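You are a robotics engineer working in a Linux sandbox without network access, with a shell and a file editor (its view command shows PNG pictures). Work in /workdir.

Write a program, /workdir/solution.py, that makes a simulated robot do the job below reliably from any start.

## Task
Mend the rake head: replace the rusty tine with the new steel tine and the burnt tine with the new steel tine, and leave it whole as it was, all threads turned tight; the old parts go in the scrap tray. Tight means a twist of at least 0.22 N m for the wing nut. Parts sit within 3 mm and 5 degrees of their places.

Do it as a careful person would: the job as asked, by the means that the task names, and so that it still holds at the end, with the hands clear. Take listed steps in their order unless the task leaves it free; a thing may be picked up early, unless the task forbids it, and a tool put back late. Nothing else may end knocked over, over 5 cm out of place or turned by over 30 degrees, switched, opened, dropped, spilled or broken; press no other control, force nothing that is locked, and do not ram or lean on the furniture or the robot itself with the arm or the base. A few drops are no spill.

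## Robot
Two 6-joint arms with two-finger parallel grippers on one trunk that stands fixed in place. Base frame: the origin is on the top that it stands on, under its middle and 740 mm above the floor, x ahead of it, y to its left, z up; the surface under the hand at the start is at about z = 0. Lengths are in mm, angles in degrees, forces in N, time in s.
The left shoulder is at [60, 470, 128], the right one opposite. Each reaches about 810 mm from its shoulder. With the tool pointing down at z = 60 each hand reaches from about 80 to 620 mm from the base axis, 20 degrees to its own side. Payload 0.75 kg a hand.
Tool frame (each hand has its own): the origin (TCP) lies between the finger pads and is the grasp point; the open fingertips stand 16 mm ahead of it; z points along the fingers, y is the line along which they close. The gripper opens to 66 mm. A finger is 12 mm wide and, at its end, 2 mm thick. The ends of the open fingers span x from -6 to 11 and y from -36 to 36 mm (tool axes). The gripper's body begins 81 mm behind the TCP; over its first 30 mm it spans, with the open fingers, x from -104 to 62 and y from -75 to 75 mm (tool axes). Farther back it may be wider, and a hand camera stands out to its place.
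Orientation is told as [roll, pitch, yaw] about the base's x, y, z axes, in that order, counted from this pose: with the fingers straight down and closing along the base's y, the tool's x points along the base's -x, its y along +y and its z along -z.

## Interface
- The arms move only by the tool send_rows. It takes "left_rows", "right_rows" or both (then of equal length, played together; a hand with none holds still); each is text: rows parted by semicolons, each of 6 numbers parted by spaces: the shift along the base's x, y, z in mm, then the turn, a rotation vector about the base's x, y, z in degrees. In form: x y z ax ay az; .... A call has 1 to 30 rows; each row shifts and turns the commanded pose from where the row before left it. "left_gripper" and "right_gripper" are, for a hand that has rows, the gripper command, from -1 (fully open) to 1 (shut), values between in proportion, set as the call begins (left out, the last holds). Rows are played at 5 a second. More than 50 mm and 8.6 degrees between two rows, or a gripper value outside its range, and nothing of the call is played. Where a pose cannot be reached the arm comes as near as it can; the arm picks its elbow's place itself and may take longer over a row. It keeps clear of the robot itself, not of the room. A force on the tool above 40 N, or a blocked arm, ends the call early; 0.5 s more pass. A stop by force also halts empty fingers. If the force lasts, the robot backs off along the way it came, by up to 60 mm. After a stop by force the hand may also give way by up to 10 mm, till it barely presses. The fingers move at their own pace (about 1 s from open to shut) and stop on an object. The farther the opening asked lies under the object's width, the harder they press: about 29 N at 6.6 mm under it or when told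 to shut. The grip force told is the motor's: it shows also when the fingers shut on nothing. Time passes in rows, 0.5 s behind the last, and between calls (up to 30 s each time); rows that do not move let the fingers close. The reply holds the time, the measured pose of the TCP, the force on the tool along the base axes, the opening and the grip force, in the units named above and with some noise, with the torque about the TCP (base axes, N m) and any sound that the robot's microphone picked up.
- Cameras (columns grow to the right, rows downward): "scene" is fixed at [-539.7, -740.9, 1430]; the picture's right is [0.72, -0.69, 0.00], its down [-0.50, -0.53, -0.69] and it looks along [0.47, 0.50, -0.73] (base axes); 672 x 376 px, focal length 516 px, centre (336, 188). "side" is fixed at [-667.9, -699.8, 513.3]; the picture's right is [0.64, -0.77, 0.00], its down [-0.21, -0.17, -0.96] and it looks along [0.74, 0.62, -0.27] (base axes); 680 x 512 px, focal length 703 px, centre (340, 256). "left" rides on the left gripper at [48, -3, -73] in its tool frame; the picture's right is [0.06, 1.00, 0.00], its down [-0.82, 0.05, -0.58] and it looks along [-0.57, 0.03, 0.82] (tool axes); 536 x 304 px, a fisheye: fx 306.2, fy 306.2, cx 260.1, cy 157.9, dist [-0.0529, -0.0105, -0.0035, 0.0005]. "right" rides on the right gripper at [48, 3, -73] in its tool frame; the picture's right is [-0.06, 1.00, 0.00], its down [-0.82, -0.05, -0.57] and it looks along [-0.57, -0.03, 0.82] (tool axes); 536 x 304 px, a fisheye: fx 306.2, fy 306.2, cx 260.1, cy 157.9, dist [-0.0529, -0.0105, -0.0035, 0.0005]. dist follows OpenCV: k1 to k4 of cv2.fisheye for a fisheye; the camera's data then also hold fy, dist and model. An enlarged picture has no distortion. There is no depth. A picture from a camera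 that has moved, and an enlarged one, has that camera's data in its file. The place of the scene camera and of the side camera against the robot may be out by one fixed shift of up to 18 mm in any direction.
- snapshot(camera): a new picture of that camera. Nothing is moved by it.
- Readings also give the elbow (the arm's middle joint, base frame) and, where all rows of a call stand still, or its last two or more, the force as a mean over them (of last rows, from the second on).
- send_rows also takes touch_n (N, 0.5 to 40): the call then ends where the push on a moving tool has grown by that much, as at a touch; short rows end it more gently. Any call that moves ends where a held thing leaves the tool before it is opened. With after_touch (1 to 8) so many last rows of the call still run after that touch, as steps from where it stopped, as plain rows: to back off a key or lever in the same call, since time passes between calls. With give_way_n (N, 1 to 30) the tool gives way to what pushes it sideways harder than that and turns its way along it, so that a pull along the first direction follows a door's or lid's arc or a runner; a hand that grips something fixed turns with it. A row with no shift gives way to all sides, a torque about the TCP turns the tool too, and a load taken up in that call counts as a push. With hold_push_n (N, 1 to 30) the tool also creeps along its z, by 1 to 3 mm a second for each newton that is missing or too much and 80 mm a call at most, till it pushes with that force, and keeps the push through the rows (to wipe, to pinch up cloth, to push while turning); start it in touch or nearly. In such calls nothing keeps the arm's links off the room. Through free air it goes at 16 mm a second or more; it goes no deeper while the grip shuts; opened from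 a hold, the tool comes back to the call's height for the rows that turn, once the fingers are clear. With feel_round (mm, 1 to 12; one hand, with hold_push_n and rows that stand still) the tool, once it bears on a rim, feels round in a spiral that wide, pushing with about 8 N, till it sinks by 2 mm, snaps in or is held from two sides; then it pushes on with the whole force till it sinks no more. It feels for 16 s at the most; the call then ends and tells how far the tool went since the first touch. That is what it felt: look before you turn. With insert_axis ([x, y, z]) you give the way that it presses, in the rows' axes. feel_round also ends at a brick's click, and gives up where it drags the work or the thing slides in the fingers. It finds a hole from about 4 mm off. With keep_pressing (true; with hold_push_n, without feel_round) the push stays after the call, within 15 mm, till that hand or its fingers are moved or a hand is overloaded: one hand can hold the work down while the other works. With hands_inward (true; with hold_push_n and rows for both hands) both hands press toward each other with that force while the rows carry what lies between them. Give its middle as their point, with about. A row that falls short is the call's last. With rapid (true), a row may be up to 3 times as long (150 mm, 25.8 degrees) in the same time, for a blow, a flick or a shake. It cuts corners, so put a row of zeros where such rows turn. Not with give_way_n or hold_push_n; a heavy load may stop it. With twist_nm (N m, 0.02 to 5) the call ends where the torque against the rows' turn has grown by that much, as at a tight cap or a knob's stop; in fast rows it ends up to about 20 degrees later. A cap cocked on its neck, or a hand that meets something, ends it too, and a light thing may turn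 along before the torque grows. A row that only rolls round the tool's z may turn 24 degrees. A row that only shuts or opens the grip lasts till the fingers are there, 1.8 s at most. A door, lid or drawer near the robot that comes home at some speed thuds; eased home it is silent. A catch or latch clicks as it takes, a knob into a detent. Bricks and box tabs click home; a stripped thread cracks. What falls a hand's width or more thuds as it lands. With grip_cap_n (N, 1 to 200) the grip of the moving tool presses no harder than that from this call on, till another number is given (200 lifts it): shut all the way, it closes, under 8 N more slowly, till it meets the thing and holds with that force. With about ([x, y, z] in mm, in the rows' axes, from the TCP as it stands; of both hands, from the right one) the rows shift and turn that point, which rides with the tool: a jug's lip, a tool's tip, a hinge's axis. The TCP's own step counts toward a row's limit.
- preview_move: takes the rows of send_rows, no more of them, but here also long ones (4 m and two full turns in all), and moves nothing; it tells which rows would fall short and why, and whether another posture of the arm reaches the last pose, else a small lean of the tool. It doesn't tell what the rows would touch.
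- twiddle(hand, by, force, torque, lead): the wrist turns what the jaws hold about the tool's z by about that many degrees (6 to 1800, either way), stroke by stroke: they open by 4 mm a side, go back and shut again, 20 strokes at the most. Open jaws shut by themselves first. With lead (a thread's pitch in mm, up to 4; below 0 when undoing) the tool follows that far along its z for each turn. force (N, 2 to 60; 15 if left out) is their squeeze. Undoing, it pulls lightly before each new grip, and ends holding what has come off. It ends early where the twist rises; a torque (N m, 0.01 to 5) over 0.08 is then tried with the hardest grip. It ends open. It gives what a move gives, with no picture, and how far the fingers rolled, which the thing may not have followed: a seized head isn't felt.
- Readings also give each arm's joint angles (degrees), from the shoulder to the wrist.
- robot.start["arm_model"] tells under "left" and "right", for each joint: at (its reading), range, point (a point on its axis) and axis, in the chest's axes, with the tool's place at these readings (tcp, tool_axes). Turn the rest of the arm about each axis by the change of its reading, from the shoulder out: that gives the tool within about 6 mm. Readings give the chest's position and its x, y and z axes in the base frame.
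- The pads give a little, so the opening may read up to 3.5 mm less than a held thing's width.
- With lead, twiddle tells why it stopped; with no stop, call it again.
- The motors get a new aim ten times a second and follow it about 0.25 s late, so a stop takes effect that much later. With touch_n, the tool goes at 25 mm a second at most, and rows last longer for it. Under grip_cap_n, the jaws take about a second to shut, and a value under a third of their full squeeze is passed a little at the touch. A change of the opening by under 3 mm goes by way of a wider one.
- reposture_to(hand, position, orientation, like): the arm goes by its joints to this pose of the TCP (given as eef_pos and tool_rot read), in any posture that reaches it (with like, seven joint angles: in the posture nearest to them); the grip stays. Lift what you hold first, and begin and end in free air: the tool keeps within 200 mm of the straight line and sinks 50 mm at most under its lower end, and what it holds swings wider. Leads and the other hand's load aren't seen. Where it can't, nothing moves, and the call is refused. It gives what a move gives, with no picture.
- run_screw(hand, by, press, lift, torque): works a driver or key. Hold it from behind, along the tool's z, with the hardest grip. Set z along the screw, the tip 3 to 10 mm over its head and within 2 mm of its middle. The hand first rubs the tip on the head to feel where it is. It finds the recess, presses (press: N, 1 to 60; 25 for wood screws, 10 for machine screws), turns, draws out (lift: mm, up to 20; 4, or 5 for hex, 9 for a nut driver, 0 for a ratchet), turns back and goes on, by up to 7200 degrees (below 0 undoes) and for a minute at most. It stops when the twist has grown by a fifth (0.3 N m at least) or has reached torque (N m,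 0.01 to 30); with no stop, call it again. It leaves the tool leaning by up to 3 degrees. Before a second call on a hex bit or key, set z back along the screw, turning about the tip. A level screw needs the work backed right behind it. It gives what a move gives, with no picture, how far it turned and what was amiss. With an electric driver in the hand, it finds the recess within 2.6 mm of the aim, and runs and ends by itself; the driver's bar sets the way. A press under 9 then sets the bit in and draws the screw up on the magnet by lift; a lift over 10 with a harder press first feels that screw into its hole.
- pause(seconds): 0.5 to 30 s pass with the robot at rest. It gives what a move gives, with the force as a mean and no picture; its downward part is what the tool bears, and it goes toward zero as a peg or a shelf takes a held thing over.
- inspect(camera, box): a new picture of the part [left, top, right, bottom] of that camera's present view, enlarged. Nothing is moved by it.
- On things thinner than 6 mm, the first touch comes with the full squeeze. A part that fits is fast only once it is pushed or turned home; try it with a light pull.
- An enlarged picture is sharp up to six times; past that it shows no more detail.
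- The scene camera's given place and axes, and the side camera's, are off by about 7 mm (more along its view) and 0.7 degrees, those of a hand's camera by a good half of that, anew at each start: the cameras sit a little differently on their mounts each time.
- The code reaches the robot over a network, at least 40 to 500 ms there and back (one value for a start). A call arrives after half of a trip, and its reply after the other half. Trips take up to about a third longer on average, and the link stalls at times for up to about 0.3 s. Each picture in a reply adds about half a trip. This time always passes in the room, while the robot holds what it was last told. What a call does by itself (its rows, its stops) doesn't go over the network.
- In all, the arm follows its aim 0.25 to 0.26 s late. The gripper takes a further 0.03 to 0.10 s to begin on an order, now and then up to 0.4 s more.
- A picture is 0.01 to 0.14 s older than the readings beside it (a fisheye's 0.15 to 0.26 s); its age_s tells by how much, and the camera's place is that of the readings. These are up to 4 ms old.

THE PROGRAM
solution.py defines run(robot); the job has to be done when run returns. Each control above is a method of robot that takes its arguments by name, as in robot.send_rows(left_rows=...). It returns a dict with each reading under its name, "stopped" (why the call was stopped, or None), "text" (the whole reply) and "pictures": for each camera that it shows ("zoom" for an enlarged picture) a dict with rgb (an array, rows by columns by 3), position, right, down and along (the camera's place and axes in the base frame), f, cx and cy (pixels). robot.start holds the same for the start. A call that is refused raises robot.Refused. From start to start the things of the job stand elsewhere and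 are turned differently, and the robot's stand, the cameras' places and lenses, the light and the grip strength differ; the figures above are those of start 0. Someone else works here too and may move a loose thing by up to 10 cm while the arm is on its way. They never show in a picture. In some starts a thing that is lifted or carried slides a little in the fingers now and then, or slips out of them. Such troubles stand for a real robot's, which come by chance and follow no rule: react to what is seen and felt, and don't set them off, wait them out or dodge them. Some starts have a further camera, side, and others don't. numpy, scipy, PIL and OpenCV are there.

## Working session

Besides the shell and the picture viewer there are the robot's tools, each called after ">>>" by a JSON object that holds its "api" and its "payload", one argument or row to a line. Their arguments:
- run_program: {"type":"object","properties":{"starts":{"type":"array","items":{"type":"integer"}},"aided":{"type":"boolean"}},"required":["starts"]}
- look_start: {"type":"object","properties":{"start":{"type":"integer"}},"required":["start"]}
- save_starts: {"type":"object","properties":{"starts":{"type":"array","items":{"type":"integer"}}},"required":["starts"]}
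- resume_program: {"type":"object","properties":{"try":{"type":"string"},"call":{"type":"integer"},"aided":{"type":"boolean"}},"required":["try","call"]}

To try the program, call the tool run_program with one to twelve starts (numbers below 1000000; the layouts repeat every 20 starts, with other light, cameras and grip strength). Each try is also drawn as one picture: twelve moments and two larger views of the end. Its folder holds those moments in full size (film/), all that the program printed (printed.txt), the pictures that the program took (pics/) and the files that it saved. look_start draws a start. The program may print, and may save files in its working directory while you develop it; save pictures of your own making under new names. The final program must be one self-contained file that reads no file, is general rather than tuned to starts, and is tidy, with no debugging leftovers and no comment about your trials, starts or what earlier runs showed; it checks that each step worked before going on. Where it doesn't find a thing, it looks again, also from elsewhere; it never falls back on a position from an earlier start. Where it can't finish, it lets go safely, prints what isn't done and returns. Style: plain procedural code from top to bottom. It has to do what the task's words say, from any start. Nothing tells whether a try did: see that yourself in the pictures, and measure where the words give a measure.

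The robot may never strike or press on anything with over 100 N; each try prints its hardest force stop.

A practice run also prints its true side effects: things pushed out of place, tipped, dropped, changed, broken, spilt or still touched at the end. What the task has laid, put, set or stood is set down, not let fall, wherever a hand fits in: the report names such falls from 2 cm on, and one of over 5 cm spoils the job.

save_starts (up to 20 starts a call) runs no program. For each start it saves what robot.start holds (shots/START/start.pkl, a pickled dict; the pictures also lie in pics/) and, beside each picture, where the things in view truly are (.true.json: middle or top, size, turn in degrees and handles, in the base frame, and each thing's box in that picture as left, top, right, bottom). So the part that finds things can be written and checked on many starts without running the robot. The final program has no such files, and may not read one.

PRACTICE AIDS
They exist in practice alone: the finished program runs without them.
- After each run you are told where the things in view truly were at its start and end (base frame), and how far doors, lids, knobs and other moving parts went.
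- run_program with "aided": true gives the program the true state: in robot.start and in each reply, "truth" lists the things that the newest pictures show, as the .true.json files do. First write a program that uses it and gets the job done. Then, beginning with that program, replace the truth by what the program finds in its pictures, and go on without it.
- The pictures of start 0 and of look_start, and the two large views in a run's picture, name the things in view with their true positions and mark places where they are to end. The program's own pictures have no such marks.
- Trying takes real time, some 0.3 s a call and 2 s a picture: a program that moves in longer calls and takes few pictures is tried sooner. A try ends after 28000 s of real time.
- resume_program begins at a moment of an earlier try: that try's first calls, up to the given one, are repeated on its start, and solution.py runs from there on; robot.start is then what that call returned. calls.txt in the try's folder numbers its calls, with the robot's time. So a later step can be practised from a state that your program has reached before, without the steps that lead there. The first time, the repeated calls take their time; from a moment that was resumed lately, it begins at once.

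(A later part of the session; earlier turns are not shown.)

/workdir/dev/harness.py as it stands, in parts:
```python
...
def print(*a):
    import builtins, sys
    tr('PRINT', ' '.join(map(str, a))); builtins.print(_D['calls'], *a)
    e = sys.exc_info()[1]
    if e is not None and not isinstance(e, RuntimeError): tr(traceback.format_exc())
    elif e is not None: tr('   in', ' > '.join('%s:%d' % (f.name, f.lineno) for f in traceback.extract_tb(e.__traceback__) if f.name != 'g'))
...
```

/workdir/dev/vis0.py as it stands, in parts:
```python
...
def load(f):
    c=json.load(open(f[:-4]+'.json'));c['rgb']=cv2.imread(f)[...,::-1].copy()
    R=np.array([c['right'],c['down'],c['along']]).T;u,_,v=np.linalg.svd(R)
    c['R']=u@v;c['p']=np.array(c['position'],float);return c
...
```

```bash
cd /workdir; cat src/g_strip.py; cat dev/harness.py
```

```text
# ---------------------------------------------------------------- the keeper strip, which both hands carry by its ends

STRIP_OPEN = 46
STRIP_GRIP = 20  # the TCP's height over the strip's underside
END_HOLE = STUDS[-1]


def strip_grasps(pose, half=END_HOLE):
    """Each tool's pose at its end hole of a strip at this pose, with the camera looking inward."""
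    return {hand: pointing_down(apply(pose, (0, half * side_of(hand), STRIP_GRIP)), yaw_of(pose) - 90 * side_of(hand))
            for hand in HANDS}


def strip_at(pose):
    """Each tool's pose with which the carried strip is at this pose."""
    grasps = strip_grasps(pose, norm(gap(pose_of('left end'), pose_of('right end'))[:3]) / 2)
    return {hand: grasps[hand] @ frame(UP * STRIP_GRIP - in_hand(hand, hand + ' end')[:3, 3]) for hand in HANDS}


def carried_strip():
    """The level pose of the carried strip."""
    left, right = (pose_of(hand + ' end')[:3, 3] for hand in HANDS)
    return upright((left + right) / 2, heading(left - right) - 90)


def strip_level(height):
    """The pose right above or below the carried strip at a height of the rake."""
    return raised(carried_strip(), on_rake(0, height)[2] - carried_strip()[2, 3])


def see_strip(hand):
    """Finds a hand's end of the strip: by its edges, and by its end hole or the stud in that."""
    y = END_HOLE * side_of(hand)
    if whereabouts('strip') == 'rake':
        view = look(hand)
        return strip_on_rake(view) and anchor(view, 'rake', STUD, (0, y, STUD_TOP), NUT_SEAT)
    view = look(hand, needed=['strip'])
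    return view['good'] and anchor(view, 'strip', STRIP_HOLE, (0, y, STRIP_HEIGHT))


def strip_on_rake(view):
    points = apply(pose_of('rake'), [(x, y, NUT_SEAT) for x in (-9, 9) for y in range(-195, 196, 5)])
    return share_in(view, GREEN, points[norm(points - view['pose'][:3, 3]).argsort()[:50]]) > .7


def find_strip():
    """Finds the lost strip, on the rake or on the table."""
    last = pose_of('strip')[:3, 3]
    if strip_on_rake(look_down_on('left', on_rake(100, 0), 250)):
        return note('strip', STRIP, 'rake', frame(UP * STRIP_SEAT), [.5, .5, .1, 0, 0, .15])
    for view in views_round(last):
        before, seen = memory(), search(view, 'strip', STRIP, np.arange(-60, 61, 2))
        if seen is not None:
            note('strip', STRIP, None, seen, [50, 50, 0, 0, 0, 20])
            if best_fit(view, ['strip'], [seen @ frame((0, y, 0)) for y in (0, -16, 16, -32, 32)]):
                return
        recall(before)
    require(False, 'the keeper strip is nowhere to be seen')


def see_held_strip(hand):
    """Finds anew how a hand holds its end of the strip; returns the picture."""
    loosen(hand + ' end', [.3, 1.5, 1.5, 1.5, .7, .5])
    view = look(hand, needed=[hand + ' end'])
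    seen = anchor(view, hand + ' end', STRIP_HOLE, (0, 0, STRIP_HEIGHT)) or view['good']
    require(holds(hand, STRIP_END) and seen, 'the keeper strip does not show in the jaws')
    return view


def pick_up_strip():
    if whereabouts('strip') == 'lost':
        find_strip()
    loosen('strip', [.5, .5, 0, 0, 0, .15] if whereabouts('strip') == 'rake' else [2, 2, 0, 0, 0, 1])
    for hand in HANDS:
        travel(hand, raised(strip_grasps(pose_of('strip'))[hand], 45), **jaws(STRIP_OPEN, hand))
        expect('strip', see_strip(hand), 'the keeper strip is not where it was')
    settle(strip_grasps(raised(pose_of('strip'), 26)), tolerance=1.5)
    require(not move(strip_grasps(pose_of('strip')), speed=7, free=True), 'a hand met something at the keeper strip')
    expect('strip', all([see_strip(hand) for hand in HANDS]), 'the keeper strip is not between the jaws')
    settle(strip_grasps(pose_of('strip')))
    grip(0, *HANDS)
    expect('strip', all(holds(hand, STRIP_END) for hand in HANDS), 'the jaws missed the keeper strip')
    for hand in HANDS:
        end = pose_of('strip') @ upright((0, END_HOLE * side_of(hand), 0), 90 + 90 * side_of(hand))
        note(hand + ' end', STRIP_END, hand, inverse(pose_of(hand)) @ end, [1, 1, 1, 0, 0, 0])
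    lose('strip')
    require(not lift(42, *HANDS, speed=4), 'the keeper strip does not come up')
    for hand in HANDS:
        see_held_strip(hand)


def carry_strip(*poses):
    """Carries the strip through some level poses, turning it by small steps."""
    stops = [carried_strip()]
    for pose in poses:
        start, step = stops[-1], gap(stops[-1], pose)
        count = int(abs(step[5]) / 5) + 1
        stops += [upright(start[:3, 3] + step[:3] * f, yaw_of(start) + step[5] * f) for f in np.arange(1, count + 1) / count]
    require(not move(*map(strip_at, stops[1:]), speed=16), 'the keeper strip was stopped on its way')


def let_go_of_strip():
    grip(STRIP_OPEN, *HANDS)
    for hand in HANDS:
        del THING[hand + ' end']
    lift(45, *HANDS)


def raise_strip():
    """Lifts the carried strip straight up till it is higher than the studs."""
    for _ in range(3):
        if min(pose_of(hand + ' end')[2, 3] for hand in HANDS) < on_rake(0, STUD_TOP + 6)[2]:
            require(not move(strip_at(strip_level(STUD_TOP + 14)), speed=7), 'the keeper strip does not come up')


def lay_strip_down():
    place = strip_place()
    raise_strip()
    carry_strip(raised(place, STUD_TOP + 14), raised(place, 25))
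    for hand in HANDS:
        see_held_strip(hand)
    set_down(strip_at(place))
    require(all(holds(hand, STRIP_END) for hand in HANDS), 'the keeper strip has left the jaws')
    note('strip', STRIP, None, place, [3, 3, 0, 0, 0, 1])
    let_go_of_strip()
    expect('strip', all([see_strip(hand) for hand in HANDS]), 'the keeper strip does not lie where it was put')


def take_strip_off():
    if 'left end' not in THING:
        pick_up_strip()
    lay_strip_down()


def thread_strip():
    """Lowers the strip over the studs, one end first, which then guides the other; returns whether it got down."""
    first = min(HANDS, key=press_depth)
    goals = strip_at(pose_of('rake') @ frame(UP * (STUD_TOP - 5)))
    if not feel_down({hand: raised(goal, 13 * (hand != first)) for hand, goal in goals.items()}, [first]):
        return False
    for height in (STUD_TOP - 6, STUD_TOP - 15, STRIP_SEAT + 2.5):
        if not feel_down(strip_at(strip_level(height)), HANDS):
            return False
    move({hand: raised(pose_of(hand), -press_depth(hand) - 1.5) for hand in HANDS}, speed=3)
    for hand in HANDS:
        see_held_strip(hand)
    offsets = np.array([pose_of(hand + ' end')[:3, 3] - on_rake(END_HOLE * side_of(hand), STRIP_SEAT) for hand in HANDS])
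    return offsets[:, 2].max() < 4 and norm(offsets[:, :2]).max() < 6


def put_strip_on():
    if 'left end' not in THING:
        pick_up_strip()
    over = lambda x, height: pose_of('rake') @ frame((x, 0, STUD_TOP + height))
    raise_strip()
    carry_strip(over(-45, 14))
    loosen('rake', [.4, .4, .05, 0, 0, .08])
    for hand in HANDS:
        anchor(see_held_strip(hand), 'rake', STUD, (0, END_HOLE * side_of(hand), STUD_TOP), STRIP_SEAT)
    carry_strip(over(0, 12))
    for hand in HANDS:
        see_held_strip(hand)
    settle(strip_at(over(0, 7)), UP * STRIP_GRIP)
    require(thread_strip(), 'the keeper strip does not go over the studs')
    note('strip', STRIP, 'rake', frame(UP * STRIP_SEAT), [.5, .5, .1, 0, 0, .15])
    let_go_of_strip()
    expect('strip', all([see_strip(hand) for hand in HANDS]), 'the keeper strip does not lie on the tines')




# ======================= development harness =======================
import os, pickle, time, traceback, functools
np.set_printoptions(suppress=True, linewidth=220, precision=2)
_T = open('trace.txt', 'w', buffering=1); _D = dict(depth=0, calls=0, log=[], step=0, skip=0, t0=time.time(), pic=0)
def _f(v):
    if isinstance(v, np.ndarray) and v.shape == (4, 4): return '<%.1f %.1f %.1f y%.1f t%.1f>' % (*v[:3, 3], yaw_of(v), min(tilt_of(v), 180 - tilt_of(v)))
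    if isinstance(v, dict): return 'view%s' % v.get('n', '') if 'rgb' in v else ' '.join(k[0] + _f(x) for k, x in v.items())
    if isinstance(v, float): return '%.2f' % v
    if isinstance(v, (list, tuple)): return '[%s]' % ','.join(map(_f, v)) if len(v) < 8 else '[%d]' % len(v)
    return str(v)[:90]
def tr(*a): _T.write('%4d ' % _D['calls'] + ' ' * _D['depth'] + ' '.join(x if isinstance(x, str) else _f(x) for x in a) + '\n')
class _Proxy:
    def __init__(s, r): s.r = r; s.start = r.start; s.Refused = r.Refused
    def __getattr__(s, n):
        def f(**k):
            r = getattr(s.r, n)(**k); _D['calls'] += 1
            _D['log'].append(dict(name=n, args=k, n=_D['calls'], r={a: b for a, b in r.items() if a not in ('pictures',)}))
            if r.get('stopped'): tr('STOP', r['stopped'][:110])
            for key in r:
                if 'sound' in key or 'heard' in key or 'microphone' in key: tr('SOUND', key, str(r[key]))
            return r
        return f
def _overlay(v, form=None, T=None, col=(255, 0, 255)):
    im = v.get('im')
    if im is None: im = v['im'] = cv2.resize(v['rgb'].clip(0, 255).astype(np.uint8), None, fx=v['sc'], fy=v['sc'], interpolation=cv2.INTER_CUBIC)
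    def dot(p, col): q = np.round((p + .5) * v['sc'] - .5).astype(int).clip(-9, 9999); cv2.rectangle(im, tuple(q.tolist()), tuple(q.tolist()), col, -1)
    if form is None:
        for n, (local, normal, seen, found, reach) in v.get('matches', {}).items():
            px = project(v, apply(pose_of(n), local))
            for p, f, e in zip(px, found, np.abs(((seen - px) * normal).sum(1))): dot(p, (0, 255, 0) if f and e < 1.5 else (255, 255, 0) if f else (255, 0, 0))
    else:
        c = form['contour']; P = apply(T, c[:, :3]); f = (c[:, 6:9] @ T[:3, :3].T * unit(v['pose'][:3, 3] - P)).sum(1)
        for p in project(v, P[(f > c[:, 9]) & (f < c[:, 10])]): dot(p, col)
    cv2.imwrite('v%04d.jpg' % v['n'], im[..., ::-1], [1, 88])
_SH = ('STAND', 'RAKE', 'STRIP', 'STRIP_END', 'NUT', 'TINE', 'BLOCK', 'TRAY', 'HAND', 'TRUNK', 'STUD', 'STRIP_HOLE', 'BEAM_HOLE')
for _n in _SH: globals()[_n]['label'] = _n
def _state(): return dict(world={k: v for k, v in WORLD.items() if k != 'robot'}, arm=ARM, thing=THING)
def _wrap(name, after=None, quiet=False):
    f = globals().get(name)
    if f is None: return
    def g(*a, **k):
        if not quiet: tr(name, *a, *['%s=%s' % (x, _f(y)) for x, y in k.items()])
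        pre = pose_of(a[0]['hand']) if name == 'fit' else None
        _D['depth'] += 1
        try: r = f(*a, **k)
        finally: _D['depth'] -= 1
        if after: after(r, a, k, pre)
        return r
    g.__name__ = name; globals()[name] = g
def _a_take(r, a, k, pre):
    r['n'] = _D['calls']; r['sc'] = 2 if r['dist'] is not None else 1
    pickle.dump(dict(_state(), view=dict(r, rgb=r['rgb'].astype(np.uint8))), open('s%04d.pkl' % r['n'], 'wb'))
def _a_fit(r, a, k, pre):
    v = a[0]; tr('fit', v, r, gap(pre, pose_of(v['hand'])), ' '.join('%s %.2f' % (n, s) for n, s in v['share'].items())); _overlay(v)
def _a_pin(r, a, k, pre): _D.setdefault('pins', []).append((float(r[0]), r[1], a[2]))
def _a_spot(r, a, k, pre):
    pins = _D.pop('pins', []); best = max(pins, key=lambda p: p[0])
    tr('spot', a[0], a[1]['label'], 'FOUND' if r is not None else 'NONE', '%.2f of %d' % (best[0], len(pins)), best[1], 'shift', (inverse(best[2]) @ best[1])[:3, 3], rotvec((inverse(best[2]) @ best[1])[:3, :3]))
    _overlay(a[0], a[1], best[1], (255, 0, 255) if r is not None else (0, 0, 255))
def _a_see(r, a, k, pre):
    p = THING[a[1]]['pose']
    if r and THING[a[1]]['on'] in HANDS: tr('  held', p[:3, 3], rotvec(p[:3, :3] @ DOWN), 'pitch %.1f' % pitch_of(p))
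def print(*a):
    import builtins, sys
    tr('PRINT', ' '.join(map(str, a))); builtins.print(_D['calls'], *a)
    e = sys.exc_info()[1]
    if e is not None and not isinstance(e, RuntimeError): tr(traceback.format_exc())
    elif e is not None: tr('   in', ' > '.join('%s:%d' % (f.name, f.lineno) for f in traceback.extract_tb(e.__traceback__) if f.name != 'g'))
def _hs(h): return 'F%s Tz%.2f w%.1f' % (np.array(reading_of(h, 'force')), reading_of(h, 'wrist_torque')[2], reading_of(h, 'gripper_width'))
def _a_go(r, a, k, pre):
    goals = {a[0]: a[1]} if isinstance(a[0], str) else [x for x in a if isinstance(x, dict)][-1]
    for h, goal in goals.items(): tr(' = off', gap(goal, pose_of(h)), _hs(h))
def _a_follow(r, a, k, pre):
    _D['log'][-1]['follow'] = {h: dict(err=p[-1] - true_angles(h), lag=lag_of(h), fric=friction(h, ARM[h]['angles']), free=k.get('free'), n=len(p)) for h, p in a[0].items()}
_wrap('take', _a_take, True); _wrap('fit', _a_fit, True); _wrap('pinpoint', _a_pin, True); _wrap('spot', _a_spot, True); _wrap('see', _a_see, True); _wrap('share_in', lambda r, a, k, pre: tr('share_in', a[0], a[1], float(r)), True); _wrap('follow', _a_follow, True)
for _n in ('move', 'settle', 'travel'): _wrap(_n, _a_go)
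_wrap('roll', lambda r, a, k, pre: tr('roll', _f(a[1]), pose_of(a[0]), _hs(a[0])), True)
_wrap('grip', lambda r, a, k, pre: [tr('grip', _f(a[0]), pose_of(h), _hs(h)) for h in a[1:]], True)
_hc = head_colours
def head_colours():
    for r in _hc(): tr('colours', ' '.join('%d:%.0f/%.2f' % (y, c.mean(), chroma(c) @ (1, -1)) for y, c in zip(TINE_HOLES, r))); yield r
_wrap('feel_down', lambda r, a, k, pre: tr('  felt', str(r)))
for _n in 'realign fish_out lower_and_release straighten_tine thread_strip rise_clear regain_footing unscrew lift_nut park_nut pick_up_nut slip_nut_over run_down tighten pick_up_strip lay_strip_down draw_tine pick_up_tine lay_tine_down insert_tine see_tray'.split(): _wrap(_n)
_wrap('tighten', lambda r, a, k, pre: tr('  tight', str(r)), True)
_wrap('stroke', lambda r, a, k, pre: tr('  nut height %.2f' % nut_height(a[1])), True)
_st = streaks
def streaks(v, *a):
    r = list(_st(v, *a)); tr('streaks', v, *['%.2f%s' % (s, _f(p)) for s, p in r]); _overlay(v); return r
_wrap('examine', lambda r, a, k, pre: tr('  examined', a[0], r if r is not None else 'None'), True)
_wrap('choose_grasp', lambda r, a, k, pre: tr('choice', a[2], *(r or ['None'])), True)
_wrap('search', lambda r, a, k, pre: tr('search', a[1], r if r is not None else 'None'), True)
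def _top(name):
    f = globals().get(name)
    if f is None: return
    def g(*a, **k):
        if _D['depth']: return f(*a, **k)
        _D['step'] += 1
        if _D['step'] <= _D['skip']: return _D['results'][_D['step']]
        tr('==== step', _D['step'], a[0].__name__, *a[1:], 'clock %.0f' % WORLD['reading']['clock'], 'real %.0f' % (time.time() - _D['t0'])); _D['depth'] += 1
        try: r = f(*a, **k)
        finally: _D['depth'] -= 1
        _D.setdefault('results', {})[_D['step']] = r
        pickle.dump(dict(_state(), step=_D['step'], calls=_D['calls'], results=_D['results']), open('ck%02d_%d.pkl' % (_D['step'], _D['calls']), 'wb'))
        return r
    globals()[name] = g
for _n in TOP: _top(_n)
_run, _set_up = run, set_up
def set_up(robot):
    if RESUME is None: return _set_up(robot)
    c = pickle.load(open(RESUME, 'rb')); WORLD.update(c['world'], robot=robot); ARM.update(c['arm']); THING.update(c['thing'])
    _D.update(skip=c['step'], calls=c['calls'], results=c['results'])
    for n, t in THING.items():
        if 'label' in t['shape']: t['shape'] = globals()[t['shape']['label']]
def run(robot):
    try:
        _run(_Proxy(robot))
        if 'extra' in globals(): extra()
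    except Exception:
        tr(traceback.format_exc()); print(traceback.format_exc().splitlines()[-1])
    finally:
        tr('END real %.0f' % (time.time() - _D['t0'])); pickle.dump(_D['log'], open('log.pkl', 'wb'))
```

View /workdir/runs/028_start289/film.png

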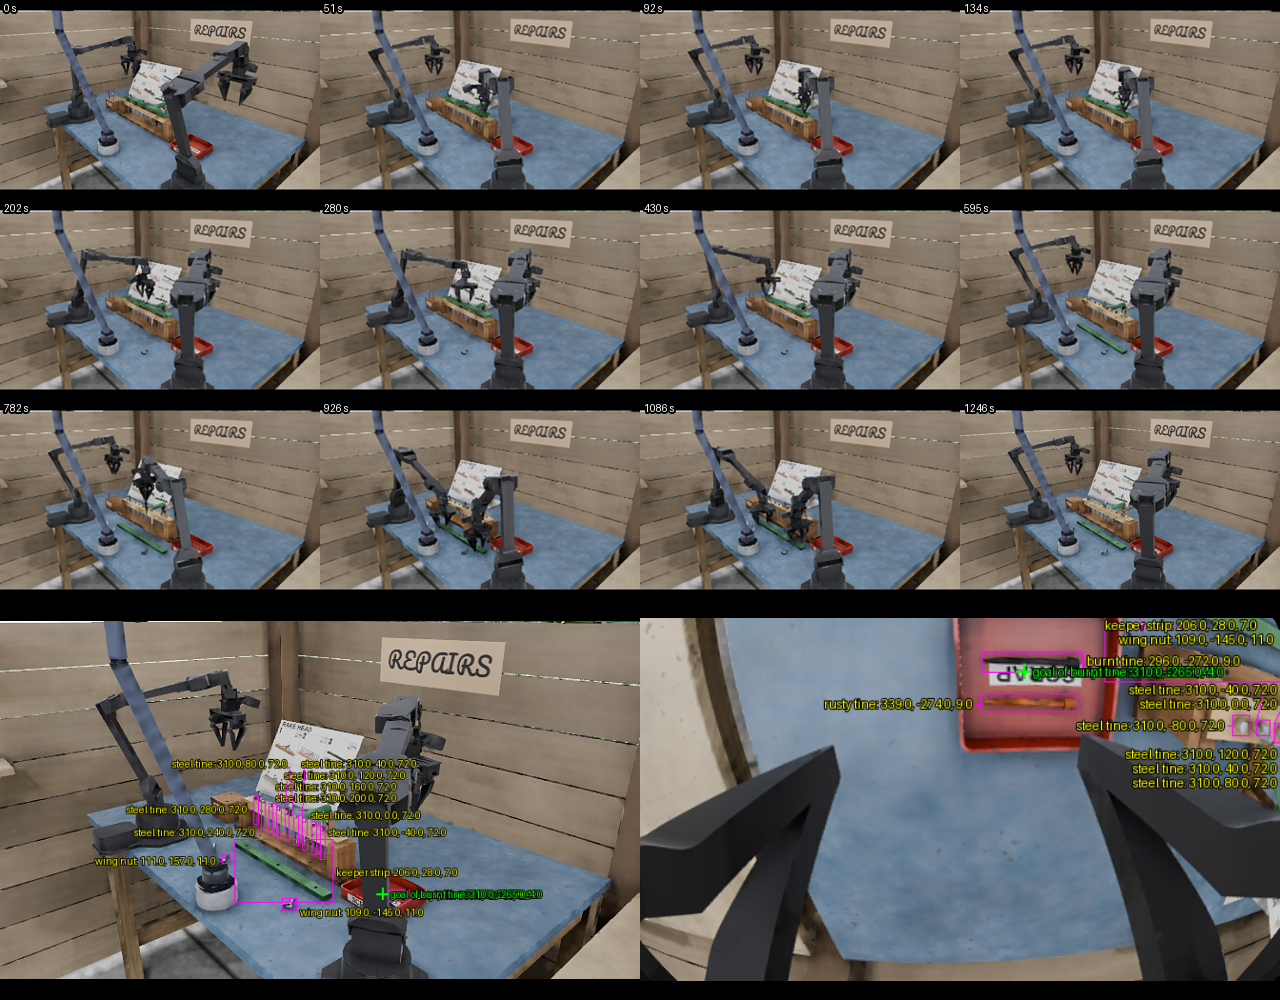

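View /workdir/runs/028_start284/film.png

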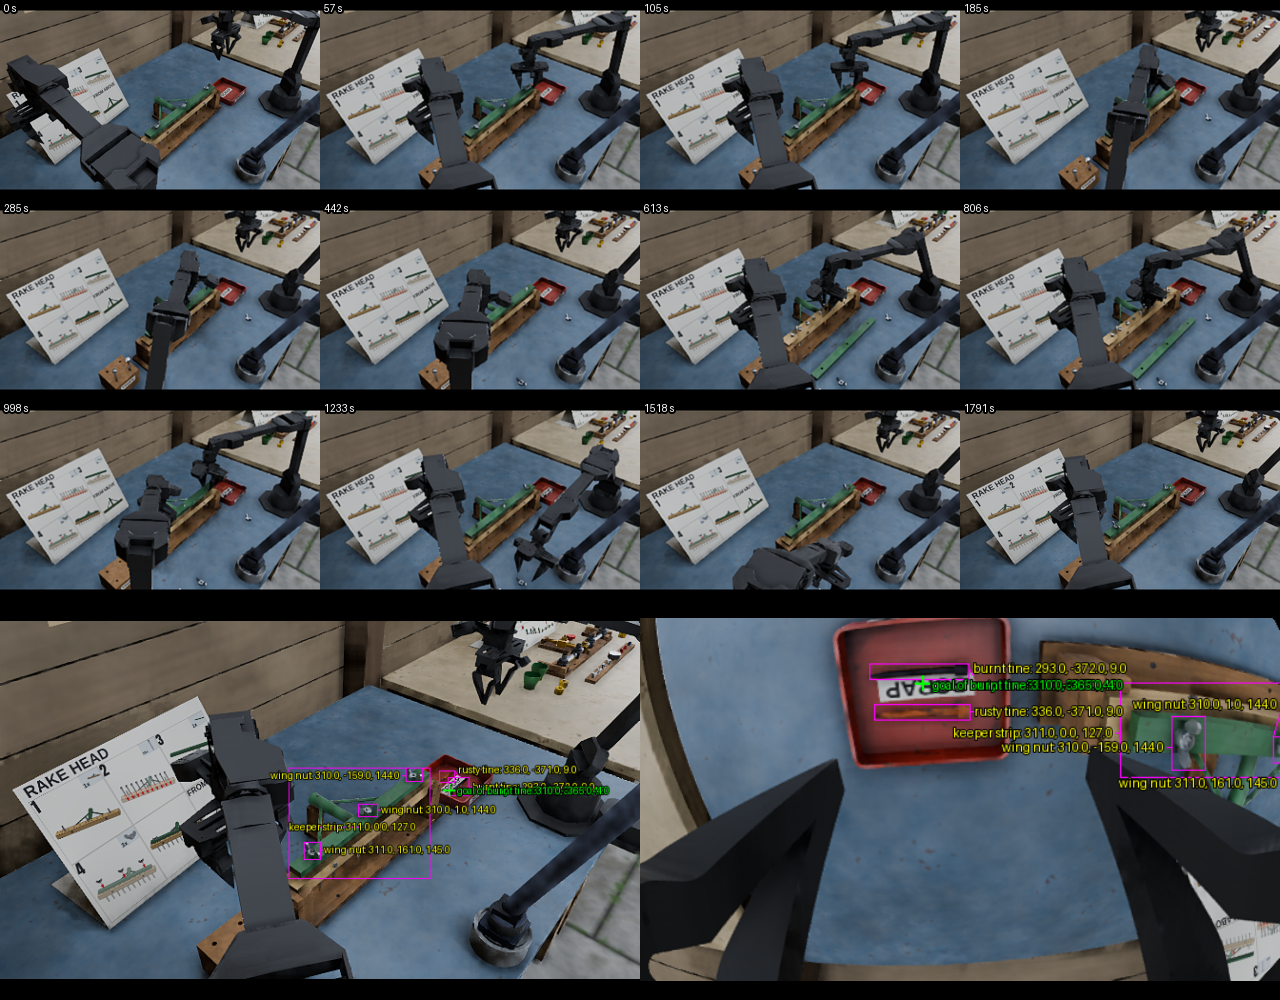

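```bash
cd /workdir; awk '{printf "%s:%s:%s ", $1,$2,substr($4,1,4)} NR%10==0{print ""}' runs/028_start289/calls.txt | tail -24; echo; head -3 runs/028_start289/calls.txt; python3 - <<'E'
import json,glob,numpy as np
np.set_printoptions(suppress=True,precision=1,linewidth=200)
for f in sorted(glob.glob('/workdir/runs/028_start289/pics/*.json'))[-75:]:
    c=json.load(open(f));print(f.split('/')[-1],np.array(c['position']),np.round(c['along'],2).tolist(),round(c.get('f',c.get('fx',0))))
print(c.keys())
E
```

```text
351:816.1:send 352:820.3:send 353:820.5:snap 354:825.0:send 355:827.1:send 356:827.3:snap 357:835.5:send 358:835.8:snap 359:840.8:send 360:841.0:snap 
361:846.2:send 362:847.8:send 363:849.3:send 364:850.9:send 365:852.5:send 366:854.0:send 367:855.0:send 368:856.4:send 369:858.9:send 370:864.2:send 
371:866.0:send 372:866.2:snap 373:868.1:insp 374:878.1:send 375:879.7:send 376:881.2:send 377:882.8:send 378:884.4:send 379:885.9:send 380:888.7:send 
381:889.0:insp 382:898.5:send 383:899.4:send 384:900.6:send 385:902.4:send 386:902.6:snap 387:908.0:send 388:908.3:snap 389:914.1:send 390:914.3:snap 
391:917.7:send 392:919.5:send 393:919.7:snap 394:921.3:snap 395:924.0:send 396:925.6:send 397:927.2:send 398:928.1:send 399:929.5:send 400:932.7:send 
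401:933.0:snap 402:934.4:snap 403:940.6:send 404:942.2:send 405:949.2:send 406:950.6:send 407:951.5:send 408:953.1:send 409:954.9:send 410:955.8:send 
411:957.1:send 412:959.3:send 413:960.3:repo 414:961.3:send 415:962.4:send 416:963.4:repo 417:967.6:send 418:971.7:send 419:972.0:snap 420:977.1:send 
421:977.4:snap 422:986.0:send 423:986.3:snap 424:991.9:send 425:992.1:snap 426:995.5:send 427:997.3:send 428:997.5:snap 429:999.1:snap 430:1002.2:send 
431:1003.1:send 432:1004.3:send 433:1006.5:send 434:1007.5:repo 435:1008.5:send 436:1009.6:send 437:1011.8:send 438:1012.8:repo 439:1014.6:send 440:1014.8:snap 
441:1017.8:send 442:1018.1:snap 443:1021.6:send 444:1023.2:send 445:1024.8:send 446:1026.6:send 447:1026.8:snap 448:1028.4:snap 449:1031.5:send 450:1032.4:send 
451:1033.6:send 452:1035.8:send 453:1036.8:repo 454:1037.7:send 455:1038.9:send 456:1041.1:send 457:1042.2:repo 458:1043.8:send 459:1044.0:snap 460:1047.5:send 
461:1047.8:snap 462:1051.3:send 463:1053.1:send 464:1053.3:snap 465:1055.1:snap 466:1057.8:send 467:1058.8:send 468:1059.9:send 469:1062.1:send 470:1063.1:repo 
471:1064.0:send 472:1065.2:send 473:1067.4:send 474:1068.4:repo 475:1070.0:send 476:1070.2:snap 477:1073.7:send 478:1073.9:snap 479:1077.3:send 480:1079.1:send 
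481:1079.3:snap 482:1081.0:snap 483:1084.1:send 484:1085.1:send 485:1086.4:send 486:1088.6:send 487:1089.6:repo 488:1090.6:send 489:1091.8:send 490:1094.0:send 
491:1095.5:send 492:1096.5:repo 493:1098.2:send 494:1098.4:snap 495:1101.9:send 496:1102.1:snap 497:1105.2:send 498:1106.8:send 499:1108.4:send 500:1109.9:send 
501:1111.7:send 502:1112.7:send 503:1113.9:send 504:1116.1:send 505:1117.2:repo 506:1118.1:send 507:1119.7:send 508:1121.9:send 509:1122.9:repo 510:1124.5:send 
511:1124.7:snap 512:1128.1:send 513:1128.3:snap 514:1131.9:send 515:1133.5:send 516:1135.3:send 517:1135.5:snap 518:1136.8:snap 519:1139.6:send 520:1140.6:send 
521:1141.8:send 522:1143.9:send 523:1145.0:repo 524:1145.9:send 525:1147.1:send 526:1149.2:send 527:1150.2:repo 528:1151.8:send 529:1152.0:snap 530:1155.2:send 
531:1155.5:snap 532:1159.0:send 533:1160.5:send 534:1162.1:send 535:1163.9:send 536:1164.1:snap 537:1165.8:snap 538:1168.4:send 539:1169.3:send 540:1170.5:send 
541:1172.7:send 542:1173.8:repo 543:1174.7:send 544:1175.8:send 545:1178.0:send 546:1179.0:repo 547:1180.6:send 548:1180.8:snap 549:1183.8:send 550:1184.1:snap 
551:1187.3:send 552:1189.2:send 553:1189.4:snap 554:1191.0:snap 555:1193.9:send 556:1194.9:send 557:1196.0:send 558:1198.2:send 559:1199.3:repo 560:1200.2:send 
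561:1201.4:send 562:1203.6:send 563:1204.6:repo 564:1206.2:send 565:1206.5:snap 566:1209.9:send 567:1210.2:snap 568:1213.7:send 569:1215.2:send 570:1216.8:send 
571:1218.6:send 572:1218.8:snap 573:1220.5:snap 574:1223.4:send 575:1224.4:send 576:1225.5:send 577:1227.7:send 578:1228.7:repo 579:1229.7:send 580:1231.0:send 
581:1233.2:send 582:1234.2:repo 583:1235.2:send 584:1236.3:send 585:1241.6:send 586:1245.8:send 
1 0.9 s reposture_to
2 1.9 s reposture_to
3 3.9 s send_rows
302_right.json [ 176.5 -204.5  113.9] [0.02, 0.59, -0.8] 306
307_left.json [181.2 205.6 135.6] [0.02, -0.6, -0.8] 306
308_right.json [ 177.8 -205.3  130.4] [0.01, 0.58, -0.81] 306
311_left.json [252.3 199.7 325.6] [0.56, -0.02, -0.83] 306
315_right.json [253.7 -36.3 322.1] [0.58, 0.0, -0.81] 306
317_right.json [ 194.6 -254.8  364.1] [0.58, 0.01, -0.81] 306
319_right.json [304.6   4.5 214.3] [0.02, 0.88, -0.47] 306
325_right.json [300.6  10.  190.1] [0.03, 0.88, -0.47] 306
338_zoom.json [235.2  10.2 266.1] [0.04, 0.87, -0.48] 694
340_right.json [ 330.8 -321.9  230.4] [0.03, 0.58, -0.81] 306
341_zoom.json [ 330.7 -322.1  230.1] [0.03, 0.58, -0.81] 694
350_right.json [ 253.9 -257.6  273.2] [0.59, 0.0, -0.81] 306
353_left.json [233.2 437.2 308.6] [0.59, -0.02, -0.81] 306
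355_left.json [283.1 463.6 247.2] [0.03, -0.61, -0.79] 306
357_left.json [282.8 463.  221.2] [0.03, -0.61, -0.79] 306
367_left.json [295.8 128.6 297.4] [-0.01, -0.61, -0.79] 306
368_zoom.json [295.9 128.4 297.5] [-0.01, -0.61, -0.79] 695
371_zoom.json [306.4 126.5 267.8] [-0.01, -0.59, -0.8] 695
377_left.json [307.5 125.2 240.8] [0.01, -0.61, -0.8] 306
380_right.json [ 195.8 -257.   361.3] [0.59, -0.0, -0.81] 306
382_right.json [302.9 -52.9 238. ] [0.03, 0.7, -0.72] 306
384_right.json [303.  -51.6 209.7] [0.03, 0.7, -0.71] 306
391_zoom.json [234.2 -47.4 286.3] [0.02, 0.69, -0.73] 694
393_right.json [ 291. -346.  236.] [0.02, 0.58, -0.81] 306
394_zoom.json [ 290.9 -346.1  235.5] [0.02, 0.58, -0.81] 694
402_right.json [ 211.8 -257.   274.1] [0.59, 0.01, -0.81] 306
406_left.json [232.  435.5 308.6] [0.58, -0.02, -0.81] 306
408_left.json [285.6 526.8 244.9] [0.05, -0.66, -0.75] 306
410_left.json [284.1 526.8 218.4] [0.04, -0.66, -0.75] 306
422_left.json [299.2  52.4 292.3] [-0.02, -0.66, -0.75] 306
423_zoom.json [299.1  52.9 292.5] [-0.02, -0.66, -0.75] 695
432_zoom.json [309.5  50.3 261.7] [-0.02, -0.64, -0.77] 695
437_left.json [308.7  51.6 245.9] [-0.0, -0.65, -0.76] 306
439_left.json [181.5 205.8 138.8] [0.01, -0.6, -0.8] 306
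441_right.json [ 178.3 -207.7  138. ] [0.03, 0.6, -0.8] 306
444_left.json [180.9 205.7  95.2] [0.01, -0.6, -0.8] 306
445_right.json [ 176.8 -205.1   91.8] [0.02, 0.59, -0.8] 306
453_left.json [179.2 207.  133.2] [0.0, -0.61, -0.79] 306
454_right.json [ 176.3 -203.7  133.3] [0.02, 0.6, -0.8] 306
471_left.json [231.7 201.1 325. ] [0.56, -0.02, -0.83] 306
474_left.json [ 93.9  40.1 371.5] [0.55, -0.02, -0.84] 306
476_left.json [202.4 234.9 138.8] [0.01, -0.6, -0.8] 306
478_right.json [ 197.  -176.6  137.7] [0.03, 0.59, -0.81] 306
481_left.json [202.8 235.9  93.7] [0.01, -0.6, -0.8] 306
482_right.json [ 198.  -173.1   97.8] [0.03, 0.6, -0.8] 306
493_left.json [201.1 237.8 137.2] [0.01, -0.61, -0.8] 306
495_right.json [ 196.3 -175.6  135.7] [0.02, 0.59, -0.81] 306
500_left.json [202.1 234.9  95. ] [0.01, -0.61, -0.8] 306
501_right.json [ 197.8 -173.4   97.9] [0.04, 0.6, -0.8] 306
513_left.json [201.2 236.4 138.8] [0.01, -0.6, -0.8] 306
515_right.json [ 196.7 -176.2  136.3] [0.02, 0.59, -0.81] 306
518_left.json [203.3 236.1  95.4] [0.01, -0.6, -0.8] 306
519_right.json [ 198.3 -174.2   97.7] [0.03, 0.6, -0.8] 306
530_left.json [200.5 236.8 137.4] [0.01, -0.61, -0.8] 306
532_right.json [ 196.4 -176.1  137.6] [0.02, 0.59, -0.81] 306
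535_left.json [201.5 235.1  94.2] [0.01, -0.6, -0.8] 306
536_right.json [ 198.5 -174.5   97.6] [0.04, 0.61, -0.79] 306
549_left.json [201.2 236.7 137.4] [0.01, -0.6, -0.8] 306
551_right.json [ 197.5 -176.4  137.1] [0.03, 0.59, -0.8] 306
566_left.json [201.2 236.6 139.2] [0.01, -0.6, -0.8] 306
568_right.json [ 196.5 -176.4  136.9] [0.02, 0.59, -0.81] 306
572_left.json [201.3 236.   95.2] [0.01, -0.6, -0.8] 306
573_right.json [ 197.7 -173.6   97.9] [0.04, 0.6, -0.8] 306
585_left.json [200.5 236.5 138.2] [0.01, -0.61, -0.8] 306
587_right.json [ 196.6 -175.9  137.3] [0.03, 0.59, -0.81] 306
592_left.json [202.4 236.3  92.8] [0.01, -0.6, -0.8] 306
593_right.json [ 198.8 -174.    98. ] [0.03, 0.6, -0.8] 306
604_left.json [201.1 236.5 137.7] [0.01, -0.6, -0.8] 306
606_right.json [ 197.1 -176.   135.8] [0.03, 0.59, -0.81] 306
609_left.json [201.1 235.6  94.2] [0.02, -0.6, -0.8] 306
610_right.json [ 197.9 -173.5   97.5] [0.03, 0.6, -0.8] 306
622_left.json [200.9 236.9 137.7] [0.01, -0.6, -0.8] 306
624_right.json [ 195.9 -175.7  136.3] [0.03, 0.59, -0.81] 306
629_left.json [202.4 236.   95.6] [0.01, -0.6, -0.8] 306
630_right.json [ 198.9 -173.2   97.3] [0.04, 0.6, -0.8] 306
dict_keys(['position', 'right', 'down', 'along', 'f', 'cx', 'cy', 'fy', 'dist', 'model', 'age_s'])
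```

```bash
cd /workdir; cat src/e_bearings.py; ls runs/028_start289/film; cat mont.py
```

```text
# ---------------------------------------------------------------- getting one's bearings

def side_of(hand):
    return np.sign(ARM[hand]['points'][0][1])


def other(hand):
    return HANDS[1 - HANDS.index(hand)]


def nearest_hand(point):
    return min(HANDS, key=lambda hand: norm((point - ARM[hand]['points'][0])[:2]))


def on_rake(y, z):
    return apply(pose_of('rake'), (0, y, z))


def pointing_down(position, yaw=0., lean=0.):
    """A pose of the tool; its wrist may lean to the camera's side."""
    return upright(position, yaw) @ frame(rotation=rot((0, -lean, 0)) @ DOWN)


def heading(direction):
    return np.arctan2(direction[1], direction[0]) / RAD


def stand_aside(hand):
    if norm(gap(pose_of(hand), resting_pose(hand))[:3]) > 30:
        travel(hand, resting_pose(hand))


def lookouts(hand):
    """Views of the table from one high place after another."""
    for x, y, yaw in ((235, 230, 0), (235, 120, 0), (260, 400, 0), (280, 300, -90), (280, 250, 90), (330, 250, 180)):
        stand_aside(other(hand))
        travel(hand, pointing_down((x, y * side_of(hand), 315), yaw * side_of(hand)))
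        yield take(hand)


def look_down_on(hand, point, height, yaw=0):
    """A picture from above a point, or from as near to that as the hand gets."""
    stand_aside(other(hand))
    places = table_grid(height, 20).reshape(-1, 3)
    poses = (pointing_down(place, yaw) for place in places[norm(places - point + rot(UP * yaw) @ (25, 0, 0)).argsort()])
    travel(hand, next(pose for pose in poses if room_at(hand, pose, ()) > 20 and posture_for(hand, raised(pose, 10)) is not None))
    return look(hand)


def find_rake(view):
    """Finds the whole rake on its stand in a hand's picture, and with it the errors of that hand."""
    before, seen = memory(), search(view, 'stand', STAND, np.arange(-180, 180, 3))
    if seen is not None and 'stand' not in THING:
        note('stand', STAND, None, seen, [50, 50, 0, 0, 0, 20])
        note('rake', RAKE, 'stand', frame(), [.7, .7, .1, 0, 0, .1])
        note('strip', STRIP, 'rake', frame(UP * STRIP_SEAT), [.4, .4, .1, 0, 0, .1])
        for y in STUDS:
            note(('nut', y), NUT, 'rake', frame((0, y, NUT_SEAT)), [0, 0, .3, 0, 0, 0])
    if seen is not None and best_fit(view, ['stand', 'rake', 'strip'], [seen @ frame((0, y, 0)) for y in (0, -16, 16, -32, 32)]):
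        return True
    recall(before)
    return False


def find_block(view):
    before, seen = memory(), search(view, 'block', BLOCK, np.arange(-45, 45, 6))
    if seen is not None:
        note('block', BLOCK, None, seen, [50, 50, 0, 0, 0, 90])
        if best_fit(view, ['block'], [seen @ upright((0, 0, 0), yaw) for yaw in (0, 90, -15, 15, 75, 105)]):
            return True
    recall(before)
    return False


def find_tray(view):
    seen = search(view, 'tray', TRAY, np.arange(-45, 45, 5))
    if seen is not None:
        note('tray', TRAY, None, seen)
    return seen is not None


def find_others(view):
    """Looks for the tray and the block of new tines, as far as they are still missing; returns whether both are known."""
    return all(['tray' in THING or find_tray(view), 'block' in THING or find_block(view)])


def survey():
    """Finds the rake with each hand's camera, and the tray and the block with either."""
    for hand in HANDS:
        view = next((view for view in lookouts(hand) if find_fingers(view) and find_rake(view)), None)
        require(view, 'the %s hand does not see the rake' % hand)
        known = find_others(view)
    for hand in HANDS:
        known = known or any(fit(view, ['stand', 'rake', 'strip']) and find_others(view) for view in lookouts(hand))
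    require(known, 'the scrap tray or the new tines are not to be seen')


def views_round(point):
    """Pictures of a point, of what is before and behind it, and then of the whole table."""
    nearest = nearest_hand(point)
    for ahead in (-40, -165, 85):
        yield look_down_on(nearest, point + (ahead, 0, 0), 290)
    for hand in (nearest, other(nearest)):
        for view in lookouts(hand):
            fit(view, ['stand', 'rake'])
            yield view


def examine(point, yaw, form, tint):
    """The pose of a part that lies near a point, as a picture from right above shows it; or None."""
    hand = nearest_hand(point)
    view = look_down_on(hand, point - rot(UP * yaw) @ (40, 0, 0), max(220, point[2] + 130), yaw)
    for score, place in streaks(view, form, tint):
        if score > .42 and norm(place[:3, 3] - point) < 50:
            closer = take(hand, place[:3, 3], 3 * form['footprint'][1] + 30)
            wanted = dict(form, shows=np.clip(1.17 - score, .39, .49))  # a clear streak makes up for a faint contour
            pose = spot(closer, wanted, [place @ rest for rest in form['rests']], [3, 3, 3, 3, 3, 6], enough=1)
            if pose is not None:
                return pose
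    return None


def leads(form, tint, last):
    """Points at which a lost part may lie, with the heading from which each shows: first where it was, then what pictures hint at."""
    if last[2] < 40:
        yield last * [1, 1, 0], 0
    for view in views_round(last):
        yaw = yaw_of(pose_of(view['hand']))
        hints = [(score - norm((place[:3, 3] - last)[:2]) / 1000, place[:3, 3]) for score, place in streaks(view, form, tint)]
        for score, point in sorted(hints, key=lambda hint: -hint[0])[:3]:
            if score > .2:
                yield point, yaw


def find_again(name, tint, seats):
    """Finds a lost nut or tine: in the seat (carrier, poses, floor) that it was over, or lying somewhere."""
    form, last, examined = THING[name]['shape'], pose_of(name)[:3, 3], []
    grip(66, *HANDS)
    for on, poses, floor in seats:
        place = (pose_of(on) @ poses[0])[:3, 3]
        if norm((place - last)[:2]) < 20:
            hand = nearest_hand(place)
            look_down_on(hand, place, 235)
            view = take(hand, place)
            pose = spot(view, form, [pose_of(on) @ pose for pose in poses], [2.5, 2.5, 1, 1.5, 1.5, 10], floor)
            if pose is not None:
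                seen = inverse(pose_of(on)) @ pose
                return note(name, form, on, upright((*poses[0][:2, 3], seen[2, 3]), yaw_of(seen)))
    for point, yaw in leads(form, tint, last):
        if all(norm(point - before) > 25 or abs(yaw - way) > 45 for before, way in examined):
            examined.append((point, yaw))
            pose = examine(point, yaw, form, tint)
            if pose is not None and sum(norm(pose[:3, 3] - find) < 25 for find in WORLD['finds']) < 4:
                WORLD['finds'].append(pose[:3, 3])
                return put(name, None, pose)
    require(False, 'a part is nowhere to be seen')


# ---------------------------------------------------------------- holding things

PINCH = np.array([2.8, 0, 11])  # the point of the tool at which the very tips of the fingers hold a thing
LEANS = (0, 25, 45)             # at which a hand may come at a loose part


def opening_of(hand):
    return reading_of(hand, 'gripper_width')


def holds(hand, form):
    return abs(opening_of(hand) - form['grip']) < 2.8 and gripping(hand)


def carried_by(hand):
    return [name for name, thing in THING.items() if thing['on'] == hand and 'grip' in thing['shape']]


def expect(name, seen, complaint):
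    """Gives a thing up for lost unless it was seen."""
    if not seen:
        lose(name)
    require(seen, complaint)


def pitch_of(held):
    """The lean of the tool at which a part that it holds like this stands upright."""
    return np.arctan2(-held[0, 2], -held[2, 2]) / RAD


def pitched(pose, height, pitches):
    """A held part's pose, and that pose as it would be after swinging about the line between the jaws."""
    pivot = apply(pose, UP * height)
    return [frame(pivot, rot((0, pitch, 0))) @ frame(-pivot) @ pose for pitch in pitches]


def in_hand(hand, name):
    return inverse(pose_of(hand)) @ pose_of(name)


def carried_to(hand, name, goal):
    """The tool's pose that puts the thing in the hand at a goal."""
    return goal @ inverse(in_hand(hand, name))


def nearest_pose(hand, poses):
    return min(poses, key=lambda pose: norm(gap(pose_of(hand), pose)[3:]))


def room_at(hand, pose, leave_out):
    """How far a hand and its load would be from all things at a pose."""
    bodies = obstacles(hand, [*leave_out, other(hand) + ' body', other(hand) + ' fingers'])
    return distance_to(bodies, apply(pose, load_of(hand))).min()


def best_pose(hand, poses, leave_out=(), clear=40):
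    """Of some poses for the tool, the one with room round it for which the wrist rolls least, or None."""
    ranked = [(min(20, room_at(hand, pose, leave_out)) - abs(angles[5]) / 90, k) for k, pose in enumerate(poses)
              if (angles := posture_for(hand, pose)) is not None and posture_for(hand, backed(pose, clear)) is not None]
    return poses[max(ranked)[1]] if ranked else None


def choose_grasp(hands, groups, opening, leave_out=()):
    """A hand and a grasp not yet tried: from the first group of grasps with room, else the roomiest of all; or None."""
    grip(opening, *hands)
    room = lambda hand, grasp: min(room_at(hand, pose, leave_out) for pose in (raised(grasp, 4), backed(grasp, 30), backed(grasp, 60)))
    fresh = lambda hand, grasp: all(by != hand or norm(gap(grasp, tried)) > 15 for by, tried in WORLD['grasps'])
    usable = lambda hand, group: [grasp for grasp in group if fresh(hand, grasp) and room(hand, grasp) > 1.5]
    options = [(hand, grasp) for hand in hands for group in groups
               if (grasp := best_pose(hand, usable(hand, group), leave_out, 110)) is not None]
    if not options:
        return None
    WORLD['grasps'].append(max(options, key=lambda option: min(5, room(*option))))
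    return WORLD['grasps'][-1]


def grasp_for(hand, name, groups, opening):
    """This hand or else the other, and its grasp for a loose part. One that has none, or was missed twice, is fished out instead."""
    misses, hands = sum(norm(gap(groups[0][0], tried)[:3]) < 25 for _, tried in WORLD['grasps']), [hand, other(hand)]
    choice = misses < 2 and choose_grasp(hands, groups, opening, [name])
    if not choice:
        fish_out(hands, name)
    require(choice, 'a part had to be moved into the open')
    return choice


def close_on(hand, name, held):
    """Shuts the jaws on a part that is then held at this pose."""
    grip(0, hand)
    expect(name, holds(hand, THING[name]['shape']), 'the jaws missed a part')
    note(name, THING[name]['shape'], hand, held)
    WORLD.update(finds=[], grasps=[])


def pinches(name, waist, yaw, lean, slant=0, aside=0):
    """The two poses of the tool with the fingertips on either side of a lying part."""
    pose = pose_of(name)
    place = *apply(pose, UP * waist)[:2], lowest(THING[name]['shape'], pose) + 6.5 + (abs(lean) + abs(slant)) / 16
    return [pointing_down(place, heading(pose[:, 2]) + yaw + flip, lean) @ frame(rotation=rot((slant, 0, 0))) @ frame((0, aside, 0) - PINCH)
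            for flip in (0, 180)]


def fish_out(hands, name):
    """Takes a part in any way for which there is room, and puts it down in the open."""
    pose, waists = pose_of(name), THING[name]['shape']['waists']
    wide = lambda *yaws: [pinches(name, waist, yaw, lean, 0, aside)
                          for yaw in yaws for lean in (*LEANS, -25) for waist in waists for aside in (0, 16, -16)]
    slanted = [pinches(name, waist, 0, lean, slant) for waist in waists for slant in (18, -18, 30, -30) for lean in (0, 25, -25)]
    choice = choose_grasp(hands, wide(0, 30, -30), 54) or choose_grasp(hands, slanted, 20) or choose_grasp(hands, wide(60, -60), 54)
    expect(name, choice, 'a part lies out of reach')
    hand, grasp = choice
    stand_aside(other(hand))
    travel(hand, backed(grasp, 50))
    expect(name, see(look(hand), name, [pose], [3, 3, 3, 3, 3, 6]), 'a part is not where it lay')
    grasp = frame(gap(pose, pose_of(name))[:3] * [1, 1, 0]) @ grasp
    settle({hand: backed(grasp, 22)}, PINCH, 1.2)
    move({hand: grasp}, speed=4)
    grip(0, hand)
    put(name, hand, pose)
    move({hand: backed(pose_of(hand), 70)}, speed=7)
    if opening_of(hand) > 3:
        lower_and_release(hand)
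    lose(name)


def lower_and_release(hand):
    """Puts whatever a hand has got hold of in an unknown way down on the table."""
    place = parking_place(hand, pose_of(hand)[:3, 3])
    tool = best_pose(hand, [pointing_down(place + UP * 20, yaw) for yaw in range(0, 360, 30)], clear=110)
    require(tool is not None, 'there is no room to put a part down')
    travel(hand, raised(tool, 110))
    move({hand: tool}, speed=5, touch_n=15)
    grip(66, hand)


def parking_place(hand, near):
    """A spot of the table before the rake with room for a part and, higher up, for the hand."""
    bodies = [*obstacles(hand, [other(hand) + ' body', other(hand) + ' fingers']), (inverse(strip_place()), STRIP['boxes'])]
    places = table_grid(0, 15).reshape(-1, 3)
    span = norm((places - ARM[hand]['points'][0])[:, :2])
    places = places[(span > 215) & (span < 470) & (places[:, 0] > 40) & (places[:, 0] < pose_of('stand')[0, 3] - 60)
                    & (np.abs(places[:, 1]) < 400)]
    room = np.minimum(distance_to(bodies, places) - 55, distance_to(bodies, places + UP * 125) - 125).clip(max=0)
    return places[(room - .02 * norm(places - near)).argmax()]


def strip_place():
    """Where the keeper strip is to lie meanwhile: alongside the rake and midway between the arms."""
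    stand = pose_of('stand')
    return upright(apply(stand, (-125, inverse(stand)[1, 3], 0)), yaw_of(stand))


00_0s.png
01_51s.png
02_92s.png
03_134s.png
04_202s.png
05_280s.png
06_430s.png
07_595s.png
08_782s.png
09_926s.png
10_1086s.png
11_1246s.png
import sys
from PIL import Image, ImageDraw
# mont.py out cols scale files...
out,cols,sc=sys.argv[1],int(sys.argv[2]),float(sys.argv[3]); fs=sys.argv[4:]
ims=[Image.open(f).convert('RGB') for f in fs]
ims=[i.resize((int(i.width*sc),int(i.height*sc)),Image.LANCZOS) for i in ims]
w=max(i.width for i in ims);h=max(i.height for i in ims)
W=Image.new('RGB',(cols*w,((len(ims)+cols-1)//cols)*h))
for k,i in enumerate(ims):
    ImageDraw.Draw(i).text((3,3),fs[k].split('/')[-1][:-4],fill=(255,255,0))
    W.paste(i,((k%cols)*w,(k//cols)*h))
W.save(out)
```

```bash
cd /workdir; P=runs/028_start289/pics; python3 mont.py pics/a.png 3 1 $P/444_left.png $P/445_right.png $P/454_right.png $P/481_left.png $P/482_right.png $P/478_right.png $P/629_left.png $P/630_right.png $P/474_left.png; python3 mont.py pics/b.png 2 1 runs/028_start289/film/09_926s.png runs/028_start289/film/10_1086s.png
```

```text
(no output)
```

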